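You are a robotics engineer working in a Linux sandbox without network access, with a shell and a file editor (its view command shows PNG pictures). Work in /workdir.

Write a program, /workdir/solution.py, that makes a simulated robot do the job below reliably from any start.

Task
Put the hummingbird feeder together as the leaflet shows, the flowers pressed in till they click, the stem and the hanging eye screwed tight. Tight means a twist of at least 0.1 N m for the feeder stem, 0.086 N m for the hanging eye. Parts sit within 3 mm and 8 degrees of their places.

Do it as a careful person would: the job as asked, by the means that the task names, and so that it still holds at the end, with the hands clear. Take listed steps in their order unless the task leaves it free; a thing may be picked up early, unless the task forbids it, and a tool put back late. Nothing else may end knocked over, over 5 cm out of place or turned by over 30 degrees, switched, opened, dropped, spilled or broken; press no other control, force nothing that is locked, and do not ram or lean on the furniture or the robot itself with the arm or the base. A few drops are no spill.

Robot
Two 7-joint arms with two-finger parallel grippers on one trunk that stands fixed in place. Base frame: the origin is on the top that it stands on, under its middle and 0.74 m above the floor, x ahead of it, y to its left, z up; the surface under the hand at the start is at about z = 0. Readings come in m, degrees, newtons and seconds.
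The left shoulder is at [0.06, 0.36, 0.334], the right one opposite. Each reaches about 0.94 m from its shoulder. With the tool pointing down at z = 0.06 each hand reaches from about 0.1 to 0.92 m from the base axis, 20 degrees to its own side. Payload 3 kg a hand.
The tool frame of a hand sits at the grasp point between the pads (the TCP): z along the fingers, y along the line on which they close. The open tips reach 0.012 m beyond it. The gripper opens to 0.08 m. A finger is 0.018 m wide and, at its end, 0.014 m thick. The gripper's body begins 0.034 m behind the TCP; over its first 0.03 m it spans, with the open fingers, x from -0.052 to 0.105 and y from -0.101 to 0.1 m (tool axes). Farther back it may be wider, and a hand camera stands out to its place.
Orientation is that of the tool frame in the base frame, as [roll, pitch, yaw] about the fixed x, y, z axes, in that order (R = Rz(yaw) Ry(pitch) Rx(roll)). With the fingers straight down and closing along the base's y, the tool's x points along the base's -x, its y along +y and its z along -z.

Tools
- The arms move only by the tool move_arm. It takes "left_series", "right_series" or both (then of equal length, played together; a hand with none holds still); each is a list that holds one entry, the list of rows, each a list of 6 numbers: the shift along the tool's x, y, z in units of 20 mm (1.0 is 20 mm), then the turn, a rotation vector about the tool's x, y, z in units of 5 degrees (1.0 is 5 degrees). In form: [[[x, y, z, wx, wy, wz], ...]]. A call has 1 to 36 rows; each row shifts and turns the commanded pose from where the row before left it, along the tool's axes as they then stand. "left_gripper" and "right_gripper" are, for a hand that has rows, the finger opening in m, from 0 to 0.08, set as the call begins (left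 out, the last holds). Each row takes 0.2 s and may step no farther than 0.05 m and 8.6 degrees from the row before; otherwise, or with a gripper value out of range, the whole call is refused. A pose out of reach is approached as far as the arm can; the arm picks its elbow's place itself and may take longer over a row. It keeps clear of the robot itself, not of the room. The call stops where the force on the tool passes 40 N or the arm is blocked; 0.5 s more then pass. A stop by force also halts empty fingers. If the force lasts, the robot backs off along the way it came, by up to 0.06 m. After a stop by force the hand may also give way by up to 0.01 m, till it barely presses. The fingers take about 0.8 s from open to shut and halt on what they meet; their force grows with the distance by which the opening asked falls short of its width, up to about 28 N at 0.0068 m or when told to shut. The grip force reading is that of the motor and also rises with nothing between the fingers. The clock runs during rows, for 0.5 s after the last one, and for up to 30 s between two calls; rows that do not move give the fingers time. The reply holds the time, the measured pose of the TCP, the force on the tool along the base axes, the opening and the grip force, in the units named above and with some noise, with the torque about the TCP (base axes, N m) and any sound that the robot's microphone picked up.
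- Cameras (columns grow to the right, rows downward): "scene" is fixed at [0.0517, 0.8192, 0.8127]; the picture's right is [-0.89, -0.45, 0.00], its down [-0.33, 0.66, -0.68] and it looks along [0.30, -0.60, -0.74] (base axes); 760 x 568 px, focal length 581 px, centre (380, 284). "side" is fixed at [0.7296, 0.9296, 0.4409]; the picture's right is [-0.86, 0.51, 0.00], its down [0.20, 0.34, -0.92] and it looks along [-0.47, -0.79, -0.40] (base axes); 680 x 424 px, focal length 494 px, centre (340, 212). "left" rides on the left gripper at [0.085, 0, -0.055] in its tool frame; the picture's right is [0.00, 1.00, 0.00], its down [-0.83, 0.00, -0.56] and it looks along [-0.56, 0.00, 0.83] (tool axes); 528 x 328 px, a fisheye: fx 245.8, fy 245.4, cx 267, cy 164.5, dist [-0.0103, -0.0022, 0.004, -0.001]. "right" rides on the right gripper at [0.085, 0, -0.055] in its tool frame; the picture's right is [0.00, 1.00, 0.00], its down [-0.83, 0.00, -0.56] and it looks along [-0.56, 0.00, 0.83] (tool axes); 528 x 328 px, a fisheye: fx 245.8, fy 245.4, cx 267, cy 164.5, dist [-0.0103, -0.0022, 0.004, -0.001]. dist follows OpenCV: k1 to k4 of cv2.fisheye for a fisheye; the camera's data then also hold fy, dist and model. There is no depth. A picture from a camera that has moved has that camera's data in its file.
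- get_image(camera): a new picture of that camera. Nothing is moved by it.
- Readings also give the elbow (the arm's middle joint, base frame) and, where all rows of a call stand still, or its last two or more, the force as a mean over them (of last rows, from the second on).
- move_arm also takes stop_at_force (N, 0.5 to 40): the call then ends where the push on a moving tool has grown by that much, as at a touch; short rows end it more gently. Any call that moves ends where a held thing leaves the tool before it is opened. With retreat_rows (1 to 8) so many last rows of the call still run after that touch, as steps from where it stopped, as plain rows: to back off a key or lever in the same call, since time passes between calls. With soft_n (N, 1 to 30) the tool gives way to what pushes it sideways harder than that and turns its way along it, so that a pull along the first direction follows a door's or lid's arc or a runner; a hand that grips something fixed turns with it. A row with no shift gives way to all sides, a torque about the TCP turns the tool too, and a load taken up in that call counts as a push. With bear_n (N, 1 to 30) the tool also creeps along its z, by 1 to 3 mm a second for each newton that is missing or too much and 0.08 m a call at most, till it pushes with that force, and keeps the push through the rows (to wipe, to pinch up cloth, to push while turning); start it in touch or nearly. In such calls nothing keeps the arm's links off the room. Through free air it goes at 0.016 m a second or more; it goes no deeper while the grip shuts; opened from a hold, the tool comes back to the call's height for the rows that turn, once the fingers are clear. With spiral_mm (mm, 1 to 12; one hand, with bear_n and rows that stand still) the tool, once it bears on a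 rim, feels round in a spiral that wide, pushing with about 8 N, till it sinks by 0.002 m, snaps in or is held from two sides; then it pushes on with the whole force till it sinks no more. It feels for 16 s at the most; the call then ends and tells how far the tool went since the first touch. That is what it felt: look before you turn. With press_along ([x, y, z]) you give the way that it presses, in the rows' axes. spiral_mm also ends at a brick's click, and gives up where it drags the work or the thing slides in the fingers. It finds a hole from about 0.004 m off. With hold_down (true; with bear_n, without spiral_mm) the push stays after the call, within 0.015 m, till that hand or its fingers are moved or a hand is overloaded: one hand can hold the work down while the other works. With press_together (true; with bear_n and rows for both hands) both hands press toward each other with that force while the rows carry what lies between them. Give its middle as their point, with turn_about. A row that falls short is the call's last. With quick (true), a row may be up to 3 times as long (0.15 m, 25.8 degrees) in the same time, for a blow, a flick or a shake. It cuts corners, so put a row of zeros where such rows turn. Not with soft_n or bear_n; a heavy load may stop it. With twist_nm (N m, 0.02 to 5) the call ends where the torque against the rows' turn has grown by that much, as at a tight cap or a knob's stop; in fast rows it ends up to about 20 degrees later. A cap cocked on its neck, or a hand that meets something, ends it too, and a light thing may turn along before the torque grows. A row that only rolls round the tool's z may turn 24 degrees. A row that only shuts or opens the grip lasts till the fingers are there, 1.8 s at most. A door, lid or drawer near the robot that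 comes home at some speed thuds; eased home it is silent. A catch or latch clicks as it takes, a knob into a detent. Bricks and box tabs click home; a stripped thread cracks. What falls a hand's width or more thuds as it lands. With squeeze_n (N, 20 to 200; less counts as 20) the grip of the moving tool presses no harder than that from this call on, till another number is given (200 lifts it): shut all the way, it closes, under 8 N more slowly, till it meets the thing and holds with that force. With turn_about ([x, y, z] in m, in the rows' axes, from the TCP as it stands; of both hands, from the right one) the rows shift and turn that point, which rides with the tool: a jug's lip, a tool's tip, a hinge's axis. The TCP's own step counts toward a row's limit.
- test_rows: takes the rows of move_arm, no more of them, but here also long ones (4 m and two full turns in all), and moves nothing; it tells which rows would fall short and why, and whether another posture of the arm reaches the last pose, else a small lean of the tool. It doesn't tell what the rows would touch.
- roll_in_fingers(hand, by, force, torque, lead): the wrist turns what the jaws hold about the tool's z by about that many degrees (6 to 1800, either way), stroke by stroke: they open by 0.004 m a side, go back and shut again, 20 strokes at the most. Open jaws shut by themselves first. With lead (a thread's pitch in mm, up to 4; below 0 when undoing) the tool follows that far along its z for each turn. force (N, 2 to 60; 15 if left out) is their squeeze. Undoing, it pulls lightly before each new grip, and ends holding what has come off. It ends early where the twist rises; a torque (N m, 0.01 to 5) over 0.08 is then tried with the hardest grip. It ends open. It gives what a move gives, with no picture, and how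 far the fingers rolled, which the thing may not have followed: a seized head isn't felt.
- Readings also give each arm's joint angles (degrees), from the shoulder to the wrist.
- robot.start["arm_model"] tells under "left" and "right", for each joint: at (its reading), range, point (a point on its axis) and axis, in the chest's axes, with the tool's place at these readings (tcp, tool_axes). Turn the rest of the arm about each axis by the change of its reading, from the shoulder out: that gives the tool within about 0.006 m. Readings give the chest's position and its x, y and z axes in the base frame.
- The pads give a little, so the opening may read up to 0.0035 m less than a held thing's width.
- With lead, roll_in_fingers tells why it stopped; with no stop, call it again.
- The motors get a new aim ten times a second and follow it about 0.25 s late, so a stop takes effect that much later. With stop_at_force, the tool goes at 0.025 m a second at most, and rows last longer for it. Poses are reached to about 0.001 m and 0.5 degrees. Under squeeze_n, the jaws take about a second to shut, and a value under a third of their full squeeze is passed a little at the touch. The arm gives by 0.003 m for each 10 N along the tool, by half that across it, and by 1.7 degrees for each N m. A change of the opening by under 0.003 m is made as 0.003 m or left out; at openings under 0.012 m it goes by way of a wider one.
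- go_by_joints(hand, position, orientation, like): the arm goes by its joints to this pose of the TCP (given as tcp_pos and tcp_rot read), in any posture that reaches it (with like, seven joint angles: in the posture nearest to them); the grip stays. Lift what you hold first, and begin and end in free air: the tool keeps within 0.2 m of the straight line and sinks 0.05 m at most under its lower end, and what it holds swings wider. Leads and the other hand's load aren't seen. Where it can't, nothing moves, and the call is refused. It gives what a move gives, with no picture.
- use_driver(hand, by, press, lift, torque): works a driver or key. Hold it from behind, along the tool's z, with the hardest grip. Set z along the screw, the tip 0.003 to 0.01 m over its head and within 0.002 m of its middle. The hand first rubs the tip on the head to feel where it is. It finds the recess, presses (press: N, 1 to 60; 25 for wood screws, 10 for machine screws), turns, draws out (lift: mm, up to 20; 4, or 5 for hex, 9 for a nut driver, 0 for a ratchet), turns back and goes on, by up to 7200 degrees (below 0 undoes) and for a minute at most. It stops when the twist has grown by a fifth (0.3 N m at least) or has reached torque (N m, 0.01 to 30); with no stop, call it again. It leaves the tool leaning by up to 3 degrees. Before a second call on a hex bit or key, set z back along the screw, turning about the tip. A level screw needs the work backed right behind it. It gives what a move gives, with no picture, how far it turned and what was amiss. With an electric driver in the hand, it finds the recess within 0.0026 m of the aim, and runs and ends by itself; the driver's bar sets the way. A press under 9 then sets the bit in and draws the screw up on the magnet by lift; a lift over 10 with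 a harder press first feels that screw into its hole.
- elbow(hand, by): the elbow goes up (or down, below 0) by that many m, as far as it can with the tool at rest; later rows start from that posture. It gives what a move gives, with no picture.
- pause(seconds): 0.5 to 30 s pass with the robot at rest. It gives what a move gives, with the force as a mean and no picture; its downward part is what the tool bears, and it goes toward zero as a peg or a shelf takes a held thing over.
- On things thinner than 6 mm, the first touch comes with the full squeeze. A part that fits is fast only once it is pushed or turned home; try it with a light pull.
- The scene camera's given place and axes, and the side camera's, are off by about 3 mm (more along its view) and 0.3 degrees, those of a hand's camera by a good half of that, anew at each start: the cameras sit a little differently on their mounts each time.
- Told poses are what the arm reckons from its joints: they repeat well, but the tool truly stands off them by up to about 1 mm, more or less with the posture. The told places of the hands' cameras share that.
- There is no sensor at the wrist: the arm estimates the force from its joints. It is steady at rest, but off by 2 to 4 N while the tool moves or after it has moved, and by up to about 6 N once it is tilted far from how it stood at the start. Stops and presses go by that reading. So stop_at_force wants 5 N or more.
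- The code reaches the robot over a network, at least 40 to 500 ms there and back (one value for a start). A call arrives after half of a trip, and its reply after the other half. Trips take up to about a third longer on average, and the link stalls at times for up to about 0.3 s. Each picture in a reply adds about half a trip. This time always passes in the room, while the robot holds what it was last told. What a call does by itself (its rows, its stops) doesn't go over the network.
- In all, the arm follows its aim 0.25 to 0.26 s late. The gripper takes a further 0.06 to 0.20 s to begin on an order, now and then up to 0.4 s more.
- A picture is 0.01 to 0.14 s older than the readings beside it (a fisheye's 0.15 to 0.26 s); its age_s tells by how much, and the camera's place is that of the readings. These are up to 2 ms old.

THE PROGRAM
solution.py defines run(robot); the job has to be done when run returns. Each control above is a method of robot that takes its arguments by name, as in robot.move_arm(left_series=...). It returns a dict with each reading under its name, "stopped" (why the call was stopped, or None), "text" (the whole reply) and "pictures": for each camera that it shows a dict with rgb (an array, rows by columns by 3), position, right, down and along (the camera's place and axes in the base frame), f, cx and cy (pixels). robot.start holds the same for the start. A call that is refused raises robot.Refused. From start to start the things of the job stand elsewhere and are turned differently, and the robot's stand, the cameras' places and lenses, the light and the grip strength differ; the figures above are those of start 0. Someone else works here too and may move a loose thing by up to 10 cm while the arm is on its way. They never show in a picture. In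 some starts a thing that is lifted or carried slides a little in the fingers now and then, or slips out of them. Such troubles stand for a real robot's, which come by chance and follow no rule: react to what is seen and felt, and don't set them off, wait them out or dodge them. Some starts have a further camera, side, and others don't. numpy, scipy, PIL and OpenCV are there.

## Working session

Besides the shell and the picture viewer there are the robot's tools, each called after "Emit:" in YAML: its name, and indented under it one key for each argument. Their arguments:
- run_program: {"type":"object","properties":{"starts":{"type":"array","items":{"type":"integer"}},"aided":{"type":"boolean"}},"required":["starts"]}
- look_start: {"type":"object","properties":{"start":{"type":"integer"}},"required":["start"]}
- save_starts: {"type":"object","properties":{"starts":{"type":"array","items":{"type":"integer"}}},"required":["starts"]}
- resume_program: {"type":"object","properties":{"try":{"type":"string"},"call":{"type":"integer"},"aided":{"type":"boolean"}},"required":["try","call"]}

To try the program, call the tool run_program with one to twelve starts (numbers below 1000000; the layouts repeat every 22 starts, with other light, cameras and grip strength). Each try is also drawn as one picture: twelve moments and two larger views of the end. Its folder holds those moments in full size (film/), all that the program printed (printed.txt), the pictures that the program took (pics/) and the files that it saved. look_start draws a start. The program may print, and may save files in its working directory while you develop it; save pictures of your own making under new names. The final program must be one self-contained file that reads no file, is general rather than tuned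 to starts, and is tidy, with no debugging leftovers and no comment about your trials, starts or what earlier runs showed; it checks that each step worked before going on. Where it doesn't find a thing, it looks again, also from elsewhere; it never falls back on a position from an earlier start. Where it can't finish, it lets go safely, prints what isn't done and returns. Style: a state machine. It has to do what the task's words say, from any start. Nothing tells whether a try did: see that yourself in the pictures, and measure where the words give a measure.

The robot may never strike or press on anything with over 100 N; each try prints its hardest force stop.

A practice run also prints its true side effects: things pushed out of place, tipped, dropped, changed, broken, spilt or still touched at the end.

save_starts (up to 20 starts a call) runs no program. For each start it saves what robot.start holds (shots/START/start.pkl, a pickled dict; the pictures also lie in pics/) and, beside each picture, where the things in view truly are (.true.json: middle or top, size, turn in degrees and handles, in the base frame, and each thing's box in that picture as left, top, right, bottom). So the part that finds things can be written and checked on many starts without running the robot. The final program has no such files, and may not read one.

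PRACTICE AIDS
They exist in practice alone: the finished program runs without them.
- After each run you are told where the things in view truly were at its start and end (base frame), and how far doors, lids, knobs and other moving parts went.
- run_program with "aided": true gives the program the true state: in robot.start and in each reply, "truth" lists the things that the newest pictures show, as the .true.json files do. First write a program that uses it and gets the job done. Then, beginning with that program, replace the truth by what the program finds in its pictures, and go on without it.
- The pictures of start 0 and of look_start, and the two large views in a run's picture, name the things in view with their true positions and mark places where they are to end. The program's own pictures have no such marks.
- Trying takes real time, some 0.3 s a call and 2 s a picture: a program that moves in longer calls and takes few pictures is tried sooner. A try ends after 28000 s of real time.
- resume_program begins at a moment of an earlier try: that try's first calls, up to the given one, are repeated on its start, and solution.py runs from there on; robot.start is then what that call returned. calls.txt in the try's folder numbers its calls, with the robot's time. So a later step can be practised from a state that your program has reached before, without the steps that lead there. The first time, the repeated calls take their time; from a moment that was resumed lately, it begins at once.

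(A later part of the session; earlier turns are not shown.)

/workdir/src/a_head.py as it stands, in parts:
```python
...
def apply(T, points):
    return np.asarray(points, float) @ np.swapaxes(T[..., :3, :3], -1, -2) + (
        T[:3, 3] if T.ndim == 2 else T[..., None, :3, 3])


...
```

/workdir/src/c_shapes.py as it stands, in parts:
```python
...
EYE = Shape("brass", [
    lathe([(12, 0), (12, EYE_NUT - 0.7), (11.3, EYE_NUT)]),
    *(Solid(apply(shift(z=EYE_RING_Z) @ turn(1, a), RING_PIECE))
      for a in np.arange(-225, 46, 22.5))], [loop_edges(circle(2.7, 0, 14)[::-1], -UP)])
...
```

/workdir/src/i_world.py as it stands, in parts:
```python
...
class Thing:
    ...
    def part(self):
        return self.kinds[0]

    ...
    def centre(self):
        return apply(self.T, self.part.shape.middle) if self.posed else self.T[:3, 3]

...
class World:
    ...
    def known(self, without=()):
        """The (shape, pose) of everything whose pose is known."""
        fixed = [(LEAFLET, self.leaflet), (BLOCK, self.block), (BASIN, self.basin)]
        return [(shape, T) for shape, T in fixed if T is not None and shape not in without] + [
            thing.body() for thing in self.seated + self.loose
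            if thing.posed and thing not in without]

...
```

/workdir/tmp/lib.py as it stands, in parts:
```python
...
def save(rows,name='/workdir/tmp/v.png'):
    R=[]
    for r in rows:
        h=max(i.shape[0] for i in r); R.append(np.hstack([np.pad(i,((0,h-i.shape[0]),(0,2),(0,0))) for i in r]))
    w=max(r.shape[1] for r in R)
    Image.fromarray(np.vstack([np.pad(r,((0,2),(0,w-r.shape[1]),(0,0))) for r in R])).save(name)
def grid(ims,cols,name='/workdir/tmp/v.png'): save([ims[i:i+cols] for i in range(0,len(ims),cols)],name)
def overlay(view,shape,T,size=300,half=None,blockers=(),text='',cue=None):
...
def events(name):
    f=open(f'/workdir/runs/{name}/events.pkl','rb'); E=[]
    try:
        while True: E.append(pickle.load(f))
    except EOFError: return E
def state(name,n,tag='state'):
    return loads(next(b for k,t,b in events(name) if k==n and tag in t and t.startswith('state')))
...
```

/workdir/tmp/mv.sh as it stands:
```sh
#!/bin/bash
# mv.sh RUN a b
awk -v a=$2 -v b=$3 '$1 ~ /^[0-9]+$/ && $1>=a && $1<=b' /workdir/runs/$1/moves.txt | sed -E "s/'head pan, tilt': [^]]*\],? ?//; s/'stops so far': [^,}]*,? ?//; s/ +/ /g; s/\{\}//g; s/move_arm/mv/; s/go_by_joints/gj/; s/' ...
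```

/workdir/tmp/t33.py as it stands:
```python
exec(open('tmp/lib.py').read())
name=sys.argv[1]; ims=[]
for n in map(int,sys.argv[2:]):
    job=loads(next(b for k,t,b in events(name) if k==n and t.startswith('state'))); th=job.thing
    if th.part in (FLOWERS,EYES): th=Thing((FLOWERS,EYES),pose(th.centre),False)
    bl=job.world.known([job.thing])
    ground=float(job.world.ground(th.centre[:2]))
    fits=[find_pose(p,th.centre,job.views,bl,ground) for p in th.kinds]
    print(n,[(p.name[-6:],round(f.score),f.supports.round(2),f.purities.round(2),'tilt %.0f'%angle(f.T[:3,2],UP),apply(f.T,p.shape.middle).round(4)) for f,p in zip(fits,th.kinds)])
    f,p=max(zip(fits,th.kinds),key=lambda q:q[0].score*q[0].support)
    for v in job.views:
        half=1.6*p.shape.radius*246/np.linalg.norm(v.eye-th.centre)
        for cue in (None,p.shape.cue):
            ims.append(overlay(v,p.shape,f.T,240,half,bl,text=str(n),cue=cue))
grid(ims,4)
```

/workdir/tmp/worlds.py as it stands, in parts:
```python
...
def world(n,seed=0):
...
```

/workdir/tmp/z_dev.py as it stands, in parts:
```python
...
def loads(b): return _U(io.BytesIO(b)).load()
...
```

```bash
cd /workdir; cat > tmp/oa.sh <<'E'
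#!/bin/bash
awk -v a=$2 -v b=$3 '$1 ~ /^[0-9]+$/{n=$1; l=$0} /off aim/{ if(n>=a&&n<=b){ s=l; sub(/ M .*gap/," gap",s); sub(/\{.head.*/,"",s); sub(/move_arm [a-z]* /,"",s); gsub(/ +/," ",s); t=$0; sub(/\] \[.*/,"]",t); gsub(/ +/," ",t); print s t}}' /workdir/runs/$1/moves.txt | sed "s/'//g; s/[a-z]*_gripper/g/; s/stop_at_force/sf/" | cut -c1-140
E
chmod +x tmp/oa.sh; tmp/oa.sh 030_start10 1328 1372; awk '/^1359 /,/^1361 /' runs/030_start10/texts.txt | grep -v '^right\|^chest\|head pan\|^left_' | cut -c1-260
```

```text
1329 {sf: 10, g: 0.04} [ 259. -126.7 245.2] F [-2. 0.3 -0.8] gap 39.5 0.0 {stops so far: 5, the hardest at 40 N} off aim [ 0.09 -0.29 -0.77]
1332 {sf: 10, g: 0.04} [ 258.8 -126.8 215.7] F [ 0.3 -0.3 -0.7] gap 39.5 0.0 {stops so far: 5, the hardest at 40 N} off aim [ 0.08 -0.08 -0.
1333 {} [ 258.6 -126.9 216.1] F [ 0.5 0.4 -2.9] gap 39.5 0.0 {stops so far: 5, the hardest at 40 N} off aim [-0.12 -0.18 0.16]
1336 {sf: 10, g: 0.04} [ 258.6 -130. 216.1] F [ 0.5 -0.2 0.1] gap 39.5 0.1 {stops so far: 5, the hardest at 40 N} off aim [ 0.13 -0.44 -0.03
1337 {squeeze_n: 28, g: 0.0} [ 258.4 -129.7 215.8] F [ 0. 0.9 -0.5] gap 23.1 28.8 {stops so far: 5, the hardest at 40 N} off aim [-0.07 -0.1
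1338 {} [ 258.4 -129.8 215.7] F [-2.1 5.3 11.8] gap 23.1 28.8 {stops so far: 5, the hardest at 40 N} off aim [-0.07 -0.24 5.07]
1339 {} [ 258.3 -131.4 214.5] F [-0.2 -4.9 7.9] gap 23.1 28.8 {stops so far: 5, the hardest at 40 N} off aim [-0.17 -1.84 4.61]
1340 {} [ 258.4 -131.5 214.5] F [-0.3 -0.9 -0.6] gap 23.1 28.5 {stops so far: 5, the hardest at 40 N} off aim [ 0.1 -0.1 0. ]
1342 {g: 0.04} [ 258.4 -131.4 215.7] F [ 0.7 0.1 -1.7] gap 40.3 0.0 {stops so far: 5, the hardest at 40 N} off aim [0.1 0. 1.2]
1343 {} [ 256.8 -129.5 215. ] F [-0.4 -1. -0.9] gap 40.3 0.1 {stops so far: 5, the hardest at 40 N} off aim [0.18 0.01 0.5 ]
1346 {sf: 10, g: 0.04} [ 257.3 -130.8 216.2] F [-0.1 -0.4 -0.3] gap 40.3 0.1 {stops so far: 5, the hardest at 40 N} off aim [ 0.25 -0.17 0.7
1347 {squeeze_n: 28, g: 0.0} [ 257.2 -130.7 215.9] F [-0.3 -0.6 -0.6] gap 23.1 28.7 {stops so far: 5, the hardest at 40 N} off aim [ 0.15 -0
1348 {} [ 257.2 -130.9 215.9] F [-1.9 4.3 12. ] gap 23.1 28.8 {stops so far: 5, the hardest at 40 N} off aim [ 0.15 -0.27 5.96]
1349 {} [ 257.6 -132.6 215.1] F [ 1.8 -4.9 10.1] gap 23.1 29.1 {stops so far: 5, the hardest at 40 N} off aim [ 0.55 -1.97 5.85]
1350 {} [ 257.6 -132.2 215.5] F [ 0.2 0.2 -3.6] gap 23.1 29.0 {stops so far: 5, the hardest at 40 N} off aim [0. 0.4 0.4]
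1352 {g: 0.04} [ 257.6 -132.4 216.8] F [-2.2 0.1 -3.4] gap 40.3 0.0 {stops so far: 5, the hardest at 40 N} off aim [0. 0.2 1.7]
1353 {} [ 255.5 -131.5 216.6] F [ 0.4 -1.2 -0.7] gap 40.3 0.0 {stops so far: 5, the hardest at 40 N} off aim [ 0.4 -0.24 1.5 ]
1356 {sf: 10, g: 0.04} [ 256.7 -132.5 215.4] F [-0.1 -2. -1.6] gap 40.3 0.1 {stops so far: 5, the hardest at 40 N} off aim [-0.08 -0.36 0.97
1357 {squeeze_n: 28, g: 0.0} [ 256.7 -132.5 215.5] F [ 0. -1.7 -1.6] gap 23.1 29.2 {stops so far: 5, the hardest at 40 N} off aim [-0.08 -0.
1358 {} [ 256.8 -132.7 215.4] F [-1.7 3. 11.3] gap 23.1 29.3 {stops so far: 5, the hardest at 40 N} off aim [ 0.02 -0.56 6.47]
1359 {} [ 257.7 -133.8 214.6] F [ 2.3 -2.7 8. ] gap 23.1 29.4 {stops so far: 5, the hardest at 40 N} off aim [ 0.92 -1.66 6.35]
1360 {} [ 257.9 -134.4 216.5] F [ 0.5 -1.3 -1. ] gap 23.1 29.0 {stops so far: 5, the hardest at 40 N} off aim [ 0.2 -0.6 1.9]
1362 {g: 0.04} [ 258.2 -134.6 216.6] F [-0.2 -0.3 -0.8] gap 40.3 0.0 {stops so far: 5, the hardest at 40 N} off aim [ 0.5 -0.8 2. ]
1363 {} [ 255.9 -133. 216.5] F [-0.4 -1.1 -0.4] gap 40.3 0.1 {stops so far: 5, the hardest at 40 N} off aim [0.75 0.12 1.9 ]
1366 {sf: 10, g: 0.04} [ 256.8 -133.4 215.3] F [ 1. -0.2 -1.8] gap 40.3 0.1 {stops so far: 5, the hardest at 40 N} off aim [ 0.09 -0.59 1.73
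1367 {squeeze_n: 28, g: 0.0} [ 257.1 -132.5 215.6] F [ 1.5 -1. -1.8] gap 23.1 29.0 {stops so far: 5, the hardest at 40 N} off aim [0.39 0.31
1368 {} [ 257.2 -132.6 215.5] F [-0.5 3.7 11.2] gap 23.1 29.0 {stops so far: 5, the hardest at 40 N} off aim [0.49 0.21 7.43]
1369 {} [ 257.9 -134.5 214.3] F [-0.1 -1.5 7.7] gap 23.1 29.1 {stops so far: 5, the hardest at 40 N} off aim [ 1.19 -1.69 6.91]
1370 {} [ 258.7 -134.3 214.3] F [-0.3 -0.1 -6.6] gap 23.1 28.6 {stops so far: 5, the hardest at 40 N} off aim [0.8 0.2 0. ]
1372 {g: 0.04} [ 258.7 -134.8 214.3] F [ 0.3 -1.5 -0.8] gap 40.3 0.1 {stops so far: 5, the hardest at 40 N} off aim [ 0.8 -0.3 0. ]
1359 t: 1957.9
left joints allow a turn about the tool's z of: [50.0, -310.0]
stops so far: 5, the hardest at 40 N
1360 t: 1959.5
left joints allow a turn about the tool's z of: [50.0, -310.0]
stops so far: 5, the hardest at 40 N
1362 t: 1961.7
left joints allow a turn about the tool's z of: [50.0, -310.0]
stops so far: 5, the hardest at 40 N
1363 t: 1965.2
left joints allow a turn about the tool's z of: [320.0, -40.0]
stops so far: 5, the hardest at 40 N
1364 t: 1966.3
stops so far: 5, the hardest at 40 N
1366 t: 1967.7
left joints allow a turn about the tool's z of: [320.0, -40.0]
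stops so far: 5, the hardest at 40 N
1367 t: 1968.8
left joints allow a turn about the tool's z of: [320.0, -40.0]
stops so far: 5, the hardest at 40 N
1368 t: 1969.7
left joints allow a turn about the tool's z of: [320.0, -40.0]
stops so far: 5, the hardest at 40 N
1369 t: 1974.1
left joints allow a turn about the tool's z of: [50.0, -310.0]
stops so far: 5, the hardest at 40 N
1370 t: 1975.0
left joints allow a turn about the tool's z of: [50.0, -310.0]
stops so far: 5, the hardest at 40 N
1372 t: 1976.7
left joints allow a turn about the tool's z of: [50.0, -310.0]
stops so far: 5, the hardest at 40 N
1373 t: 1980.2
left joints allow a turn about the tool's z of: [320.0, -40.0]
stops so far: 5, the hardest at 40 N
1374 t: 1981.3
stops so far: 5, the hardest at 40 N
1376 t: 1982.7
left joints allow a turn about the tool's z of: [320.0, -40.0]
stops so far: 5, the hardest at 40 N
1377 t: 1984.0
left joints allow a turn about the tool's z of: [320.0, -40.0]
stops so far: 5, the hardest at 40 N
1378 t: 1984.9
left joints allow a turn about the tool's z of: [320.0, -40.0]
stops so far: 5, the hardest at 40 N
1379 t: 1989.5
left joints allow a turn about the tool's z of: [50.0, -310.0]
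stops so far: 5, the hardest at 40 N
1380 t: 1991.0
left joints allow a turn about the tool's z of: [50.0, -310.0]
stops so far: 5, the hardest at 40 N
1382 t: 1993.1
left joints allow a turn about the tool's z of: [50.0, -310.0]
stops so far: 5, the hardest at 40 N
1383 t: 1996.6
left joints allow a turn about the tool's z of: [320.0, -40.0]
stops so far: 5, the hardest at 40 N
1384 t: 1997.8
stops so far: 5, the hardest at 40 N
1386 t: 1999.1
left joints allow a turn about the tool's z of: [320.0, -40.0]
stops so far: 5, the hardest at 40 N
1387 t: 2000.2
left joints allow a turn about the tool's z of: [320.0, -40.0]
stops so far: 5, the hardest at 40 N
1388 t: 2001.0
left joints allow a turn about the tool's z of: [320.0, -40.0]
stops so far: 5, the hardest at 40 N
1389 t: 2005.6
left joints allow a turn about the tool's z of: [50.0, -310.0]
stops so far: 5, the hardest at 40 N
1390 t: 2006.5
left joints allow a turn about the tool's z of: [50.0, -310.0]
stops so far: 5, the hardest at 40 N
1392 t: 2008.2
left joints allow a turn about the tool's z of: [50.0, -310.0]
stops so far: 5, the hardest at 40 N
1393 t: 2011.6
left joints allow a turn about the tool's z of: [300.0, -60.0]
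stops so far: 5, the hardest at 40 N
1394 t: 2012.7
stops so far: 5, the hardest at 40 N
1396 t: 2014.1
left joints allow a turn about the tool's z of: [300.0, -60.0]
stops so far: 5, the hardest at 40 N
1397 t: 2015.2
left joints allow a turn about the tool's z of: [300.0, -60.0]
stops so far: 5, the hardest at 40 N
1398 t: 2016.2
left joints allow a turn about the tool's z of: [300.0, -60.0]
stops so far: 5, the hardest at 40 N
1399 t: 2020.4
left joints allow a turn about the tool's z of: [50.0, -310.0]
stops so far: 5, the hardest at 40 N
1400 t: 2021.3
left joints allow a turn about the tool's z of: [50.0, -310.0]
stops so far: 5, the hardest at 40 N
1402 t: 2023.2
left joints allow a turn about the tool's z of: [50.0, -310.0]
stops so far: 5, the hardest at 40 N
1403 t: 2024.3
left joints allow a turn about the tool's z of: [50.0, -310.0]
stops so far: 5, the hardest at 40 N
1404 t: 2025.1
left joints allow a turn about the tool's z of: [50.0, -310.0]
stops so far: 5, the hardest at 40 N
1405 t: 2026.2
left joints allow a turn about the tool's z of: [30.0, -330.0]
stops so far: 5, the hardest at 40 N
1406 t: 2027.1
left joints allow a turn about the tool's z of: [30.0, -330.0]
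stops so far: 5, the hardest at 40 N
1408 t: 2029.0
left joints allow a turn about the tool's z of: [30.0, -330.0]
stops so far: 5, the hardest at 40 N
1409 t: 2029.9
left joints allow a turn about the tool's z of: [30.0, -330.0]
stops so far: 5, the hardest at 40 N
1410 t: 2030.9
left joints allow a turn about the tool's z of: [30.0, -330.0]
stops so far: 5, the hardest at 40 N
1411 t: 2032.4
left joints allow a turn about the tool's z of: [30.0, -330.0]
stops so far: 5, the hardest at 40 N
1412 t: 2034.7
stops so far: 5, the hardest at 40 N
1413 t: 2036.9
stops so far: 5, the hardest at 40 N
1414 t: 2039.2
stops so far: 5, the hardest at 40 N
1415 t: 2041.0
stops so far: 5, the hardest at 40 N
1416 t: 2042.2
stops so far: 5, the hardest at 40 N
1418 t: 2044.9
left joints allow a turn about the tool's z of: [130.0, -190.0]
stops so far: 5, the hardest at 40 N
1419 t: 2046.1
stops so far: 5, the hardest at 40 N
1421 t: 2048.5
left joints allow a turn about the tool's z of: [130.0, -200.0]
stops so far: 5, the hardest at 40 N
1422 t: 2050.2
left joints allow a turn about the tool's z of: [130.0, -200.0]
stops so far: 5, the hardest at 40 N
1423 t: 2051.0
left joints allow a turn about the tool's z of: [130.0, -200.0]
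stops so far: 5, the hardest at 40 N
1424 t: 2052.9
left joints allow a turn about the tool's z of: [120.0, -210.0]
stops so far: 5, the hardest at 40 N
1425 t: 2053.8
left joints allow a turn about the tool's z of: [120.0, -210.0]
stops so far: 5, the hardest at 40 N
1427 t: 2055.3
stops so far: 5, the hardest at 40 N
1429 t: 2056.8
left joints allow a turn about the tool's z of: [120.0, -210.0]
stops so far: 5, the hardest at 40 N
1430 t: 2057.9
left joints allow a turn about the tool's z of: [110.0, -210.0]
stops so far: 5, the hardest at 40 N
1431 t: 2059.2
left joints allow a turn about the tool's z of: [110.0, -210.0]
stops so far: 5, the hardest at 40 N
1432 t: 2061.2
stops so far: 5, the hardest at 40 N
1433 t: 2062.3
stops so far: 5, the hardest at 40 N
1435 t: 2065.0
left joints allow a turn about the tool's z of: [130.0, -190.0]
stops so far: 5, the hardest at 40 N
1436 t: 2066.2
stops so far: 5, the hardest at 40 N
1438 t: 2068.5
left joints allow a turn about the tool's z of: [130.0, -200.0]
stops so far: 5, the hardest at 40 N
1439 t: 2069.4
left joints allow a turn about the tool's z of: [140.0, -180.0]
stops so far: 5, the hardest at 40 N
1440 t: 2070.6
stops so far: 5, the hardest at 40 N
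1442 t: 2071.9
left joints allow a turn about the tool's z of: [140.0, -180.0]
stops so far: 5, the hardest at 40 N
1443 t: 2072.9
left joints allow a turn about the tool's z of: [140.0, -180.0]
stops so far: 5, the hardest at 40 N
1444 t: 2073.8
left joints allow a turn about the tool's z of: [140.0, -180.0]
stops so far: 5, the hardest at 40 N
1445 t: 2076.3
left joints allow a turn about the tool's z of: [20.0, -300.0]
stops so far: 5, the hardest at 40 N
1446 t: 2077.2
left joints allow a turn about the tool's z of: [20.0, -300.0]
stops so far: 5, the hardest at 40 N
1448 t: 2078.7
left joints allow a turn about the tool's z of: [20.0, -300.0]
stops so far: 5, the hardest at 40 N
1449 t: 2079.6
left joints allow a turn about the tool's z of: [20.0, -300.0]
stops so far: 5, the hardest at 40 N
1450 t: 2080.6
left joints allow a turn about the tool's z of: [20.0, -300.0]
stops so far: 5, the hardest at 40 N
1451 t: 2082.0
left joints allow a turn about the tool's z of: [20.0, -300.0]
stops so far: 5, the hardest at 40 N
1452 t: 2084.3
stops so far: 5, the hardest at 40 N
1453 t: 2085.5
stops so far: 5, the hardest at 40 N
1455 t: 2086.8
left joints allow a turn about the tool's z of: [70.0, -250.0]
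stops so far: 5, the hardest at 40 N
1456 t: 2087.7
left joints allow a turn about the tool's z of: [70.0, -250.0]
stops so far: 5, the hardest at 40 N
1457 t: 2090.2
left joints allow a turn about the tool's z of: [70.0, -250.0]
stops so far: 5, the hardest at 40 N
1458 t: 2091.1
left joints allow a turn about the tool's z of: [70.0, -250.0]
stops so far: 5, the hardest at 40 N
1459 t: 2094.1
stops so far: 5, the hardest at 40 N
1460 t: 2096.4
stops so far: 5, the hardest at 40 N
1461 t: 2097.6
stops so far: 5, the hardest at 40 N
1463 t: 2101.3
stops so far: 5, the hardest at 40 N
1464 t: 2102.5
stops so far: 5, the hardest at 40 N
1466 t: 2105.8
stops so far: 5, the hardest at 40 N
1467 t: 2108.6
stops so far: 5, the hardest at 40 N
1468 t: 2109.8
stops so far: 5, the hardest at 40 N
1470 t: 2112.6
stops so far: 5, the hardest at 40 N
1471 t: 2113.8
stops so far: 5, the hardest at 40 N
1473 t: 2116.7
stops so far: 5, the hardest at 40 N
1474 t: 2118.9
stops so far: 5, the hardest at 40 N
1475 t: 2120.1
stops so far: 5, the hardest at 40 N
1477 t: 2123.3
stops so far: 5, the hardest at 40 N
1478 t: 2124.4
stops so far: 5, the hardest at 40 N
1480 t: 2127.5
stops so far: 5, the hardest at 40 N
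1481 t: 2128.6
stops so far: 5, the hardest at 40 N
1483 t: 2136.0
stops so far: 5, the hardest at 40 N
1484 t: 2138.4
stops so far: 5, the hardest at 40 N
1485 t: 2141.4
stops so far: 5, the hardest at 40 N
1486 t: 2142.6
stops so far: 5, the hardest at 40 N
1488 t: 2145.5
left joints allow a turn about the tool's z of: [120.0, -200.0]
stops so far: 5, the hardest at 40 N
1489 t: 2146.7
stops so far: 5, the hardest at 40 N
1491 t: 2149.1
left joints allow a turn about the tool's z of: [120.0, -200.0]
stops so far: 5, the hardest at 40 N
1492 t: 2150.1
left joints allow a turn about the tool's z of: [120.0, -200.0]
stops so far: 5, the hardest at 40 N
1493 t: 2151.0
left joints allow a turn about the tool's z of: [120.0, -200.0]
stops so far: 5, the hardest at 40 N
1494 t: 2152.9
left joints allow a turn about the tool's z of: [110.0, -220.0]
stops so far: 5, the hardest at 40 N
1495 t: 2153.7
left joints allow a turn about the tool's z of: [110.0, -220.0]
stops so far: 5, the hardest at 40 N
1497 t: 2155.1
stops so far: 5, the hardest at 40 N
1499 t: 2156.5
left joints allow a turn about the tool's z of: [110.0, -220.0]
stops so far: 5, the hardest at 40 N
1500 t: 2158.8
left joints allow a turn about the tool's z of: [120.0, -240.0]
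stops so far: 5, the hardest at 40 N
1501 t: 2159.7
left joints allow a turn about the tool's z of: [120.0, -240.0]
stops so far: 5, the hardest at 40 N
1503 t: 2161.1
stops so far: 5, the hardest at 40 N
1505 t: 2163.3
left joints allow a turn about the tool's z of: [120.0, -240.0]
stops so far: 5, the hardest at 40 N
1506 t: 2164.4
left joints allow a turn about the tool's z of: [80.0, -240.0]
stops so far: 5, the hardest at 40 N
1507 t: 2165.8
left joints allow a turn about the tool's z of: [80.0, -240.0]
stops so far: 5, the hardest at 40 N
1508 t: 2166.9
stops so far: 5, the hardest at 40 N
1510 t: 2169.3
stops so far: 5, the hardest at 40 N
1511 t: 2170.5
stops so far: 5, the hardest at 40 N
1513 t: 2174.3
stops so far: 5, the hardest at 40 N
1514 t: 2176.9
stops so far: 5, the hardest at 40 N
```

```bash
cd /workdir; export OMP_NUM_THREADS=1 OPENBLAS_NUM_THREADS=1; grep '^\[958 ' runs/030_start0/log.txt | tail -3 | cut -c1-200; tmp/mv.sh 030_start12 216 219 120; tmp/mv.sh 030_start12 437 440 120;  tmp/mv.sh 030_start12 357 361 120; cat > tmp/t44.py <<'E'
exec(open('tmp/lib.py').read())
j=state('030_start10',1159,'fetch'); print([(t.part.name,t.posed,t.centre.round(3)) for t in j.world.loose])
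ims=[]
def add(name,n,tag):
    j=state(name,n,tag); th=j.thing
    for v in j.views: ims.append(overlay(v,th.part.shape if th.posed else EYE,th.T,260,2.2*0.025*246/np.linalg.norm(v.eye-th.centre),j.world.known([th]),text=str(n)))
    return j
def last(name,n,k=2):
    fits,views,bl=loads([b for m,t,b in events(name) if m==n and t=='fit'][-1])
    for f in fits:
      for v in views[:k]: ims.append(overlay(v,f.shape,f.T,260,1.6*f.shape.radius*246/np.linalg.norm(v.eye-apply(f.T,f.shape.middle)),bl,text=str(n)))
add('030_start12',213,'fetch'); last('030_start12',216,1); add('030_start12',433,'fetch'); last('030_start12',437,1); add('030_start12',1117,'recover'); last('030_start0',958)
grid(ims,4)
E
grep '^\[21[4-8] \|^\[43[4-9] ' runs/030_start12/log.txt | cut -c1-150; python tmp/t44.py
```

```text
[958 1417s]   fit | MOAT d[ 3.16 -2.45  0.9 ] r[ -8.9  -10.02   0.25] sup[0.57 0.95] n[192 125]
[958 1417s]   fit | MOAT d[-0.75  0.97  0.02] r[-0.79 -0.81 -0.11] sup[0.59 0.95] n[198 124] | STEM d[ 0.17  0.18 -0.  ] r[-0.    0.   -0.03] sup[0.   0.17] n[ 0 15]
[958 1417s] ALIGN SETBACK the ant moat and its place cannot be made out 
217 mv right {right_gripper: 0.0243} [ 184.9 -497.1 63.6] F [-1.7 0. 2.7] M [-0.15 -0.32 0.19] gap 24.8 0.2 
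218 mv right {stop_at_force: 10} [ 178.9 -483.4 37.7] F [-0.1 1.4 0.6] M [-0.18 -0.1 -0.11] gap 24.8 0.1 
219 mv right {squeeze_n: 200, right_gripper: 0.0} [ 178.9 -483.5 37.8] F [-0.5 1.5 0.4] M [-0.17 -0.13 -0.12] gap 0.0 22
438 mv right {right_gripper: 0.061} [ 50.3 -557. 39.4] F [ 1.6 -0.6 1.2] M [-0.04 0.17 0.06] gap 60.9 0.1 
439 mv right {stop_at_force: 10} [ 55.2 -538.9 17.1] F [-0.7 -1.2 2.3] M [-0.16 -0.15 0. ] gap 60.9 0.1 
440 mv right {squeeze_n: 200, right_gripper: 0.0} [ 54.7 -542.7 20.7] F [-1.8 -5.6 15.4] M [-0.21 0.02 -0.19] gap 0.0 21
357 gj right  [ 218. -456.6 175.8] F [-0.8 2.1 -2.3] M [-0.29 -0.12 -0.13] gap 5.9 27.8 
358 pause {seconds: 0.5} 
360 mv right {stop_at_force: 6} [ 217.7 -456.9 159.4] F [-0.4 1.7 0.1] M [-0.26 -0.22 0.03] gap 5.9 27.9 stopped in row 
361 mv right  [ 217.1 -456.8 229.6] F [ 1.8 0.5 -2.2] M [-0.13 0.21 -0.13] gap 5.9 27.8 
[216 373s]   fit | PERCH d[-1.17 -1.44  0.5 ] r[-4.58 -6.01 -6.51] sup[0.53 0.82 0.54] n[ 88 165 108]
[437 769s]   fit | PERCH d[-0.52 -0.64 -0.02] r[-0.01 -0.05  0.04] sup[0.88 0.87 0.98] n[169 160 199]
[('hanging eye', True, array([0.47, 0.  , 0.01])), ('ant moat', True, array([0.25, 0.38, 0.01])), ('ant moat', False, array([0.25, 0.38, 0.01]))]
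```

View /workdir/tmp/v.png

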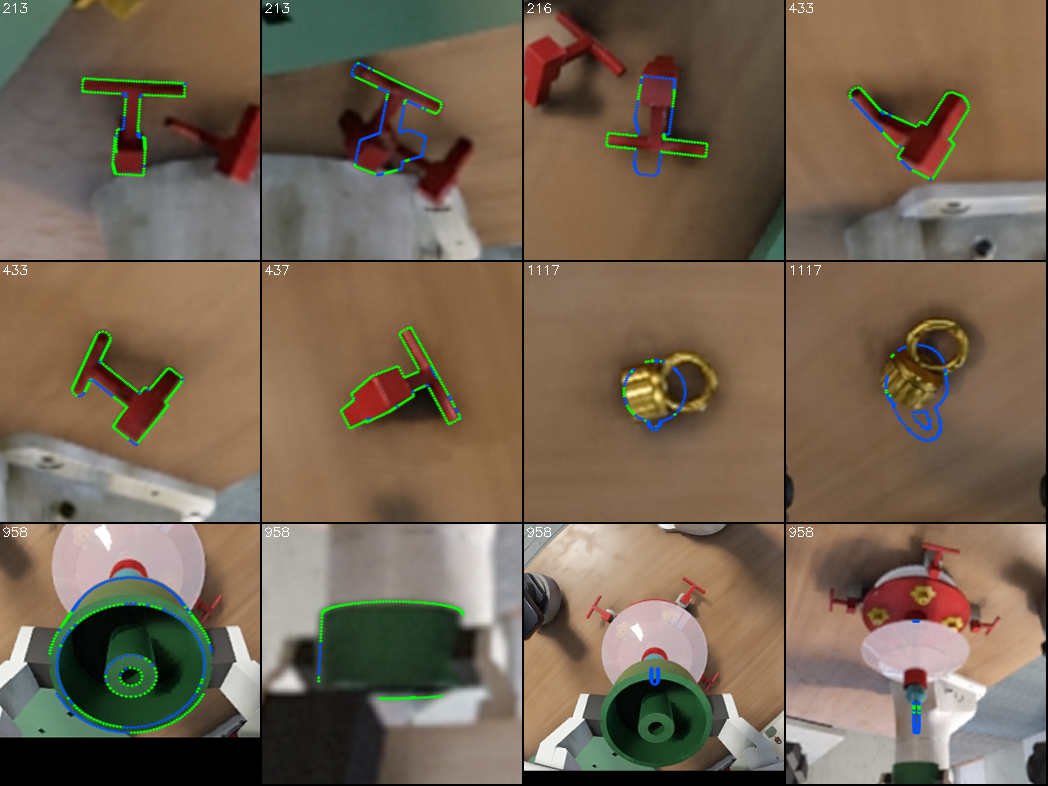

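```bash
cd /workdir; export OMP_NUM_THREADS=1 OPENBLAS_NUM_THREADS=1; python tmp/t33.py 030_start12 1117;  python tmp/t33.py 030_start10 808 2>&1 | tail -3; cp tmp/v.png tmp/v2.png; python tmp/t33.py 030_start12 1117 >/dev/null; python -c "
from PIL import Image
a,b=Image.open('tmp/v.png'),Image.open('tmp/v2.png'); c=Image.new('RGB',(a.width,a.height+b.height)); c.paste(a,(0,0)); c.paste(b,(0,a.height)); c.save('tmp/v.png')"
```

```text
1117 [('flower', -11, array([0.35, 0.39]), array([-0.06, -0.13]), 'tilt 102', array([0.42, 0.16, 0.01])), ('ng eye', -1, array([0.73, 0.7 ]), array([ 0.02, -0.02]), 'tilt 90', array([0.42, 0.17, 0.01]))]
808 [('flower', 195, array([0.43, 0.57]), array([0.22, 0.79]), 'tilt 120', array([ 0.19, -0.37,  0.01])), ('ng eye', 193, array([0.46, 0.64]), array([0.13, 0.75]), 'tilt 56', array([ 0.2 , -0.36,  0.01]))]
```

View /workdir/tmp/v.png

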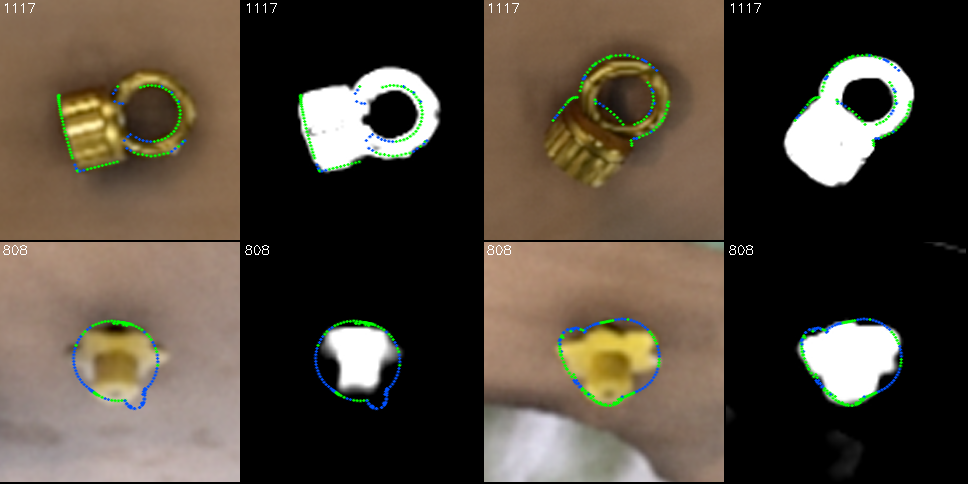

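```bash
cd /workdir; wc -l src/*; cat tmp/build.sh; cat tmp/ed.py
```

```text
   128 src/a_head.py
   105 src/b_kin.py
   212 src/c_shapes.py
   268 src/d_vision.py
   155 src/e_room.py
   152 src/f_plan.py
   151 src/g_parts.py
   294 src/h_find.py
   233 src/i_world.py
   101 src/k_arms.py
   134 src/m_rig.py
   334 src/n_choose.py
   587 src/p_job.py
  2854 total
#!/bin/bash
# usage: build.sh [extra files] -> solution.py ; SNAP="try call" embeds the state saved at that call
cd /workdir; cat src/[a-y]_*.py "$@" > solution.py
if [ -n "$SNAP" ]; then python - $SNAP >> solution.py <<'PY'
import sys,pickle,zlib,base64
f=open(f'/workdir/runs/{sys.argv[1]}/events.pkl','rb'); got=None
try:
    while True:
        n,tag,b=pickle.load(f)
        if n==int(sys.argv[2]) and tag.startswith('state') and (len(sys.argv)<4 or sys.argv[3] in tag) and got is None: got=(tag,b)
except EOFError: pass
print('SNAP =',(int(sys.argv[2]),base64.b64encode(zlib.compress(got[1])).decode())); print(got[0],file=sys.stderr)
PY
fi
python -m py_compile solution.py && wc -l solution.py
def sub(f,a,b,n=1):
    p='/workdir/src/'+f+'.py' if '/' not in f else f; s=open(p).read()
    assert s.count(a)>=1, ('missing',f,a[:60])
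    assert n==0 or s.count(a)==n, ('count',s.count(a),f,a[:60])
    open(p,'w').write(s.replace(a,b))
def span(f,a,b,new):
    p='/workdir/src/'+f+'.py' if '/' not in f else f; s=open(p).read()
    i=s.index(a); j=s.index(b,i+1) if b else len(s)
    open(p,'w').write(s[:i]+new+s[j:])
```

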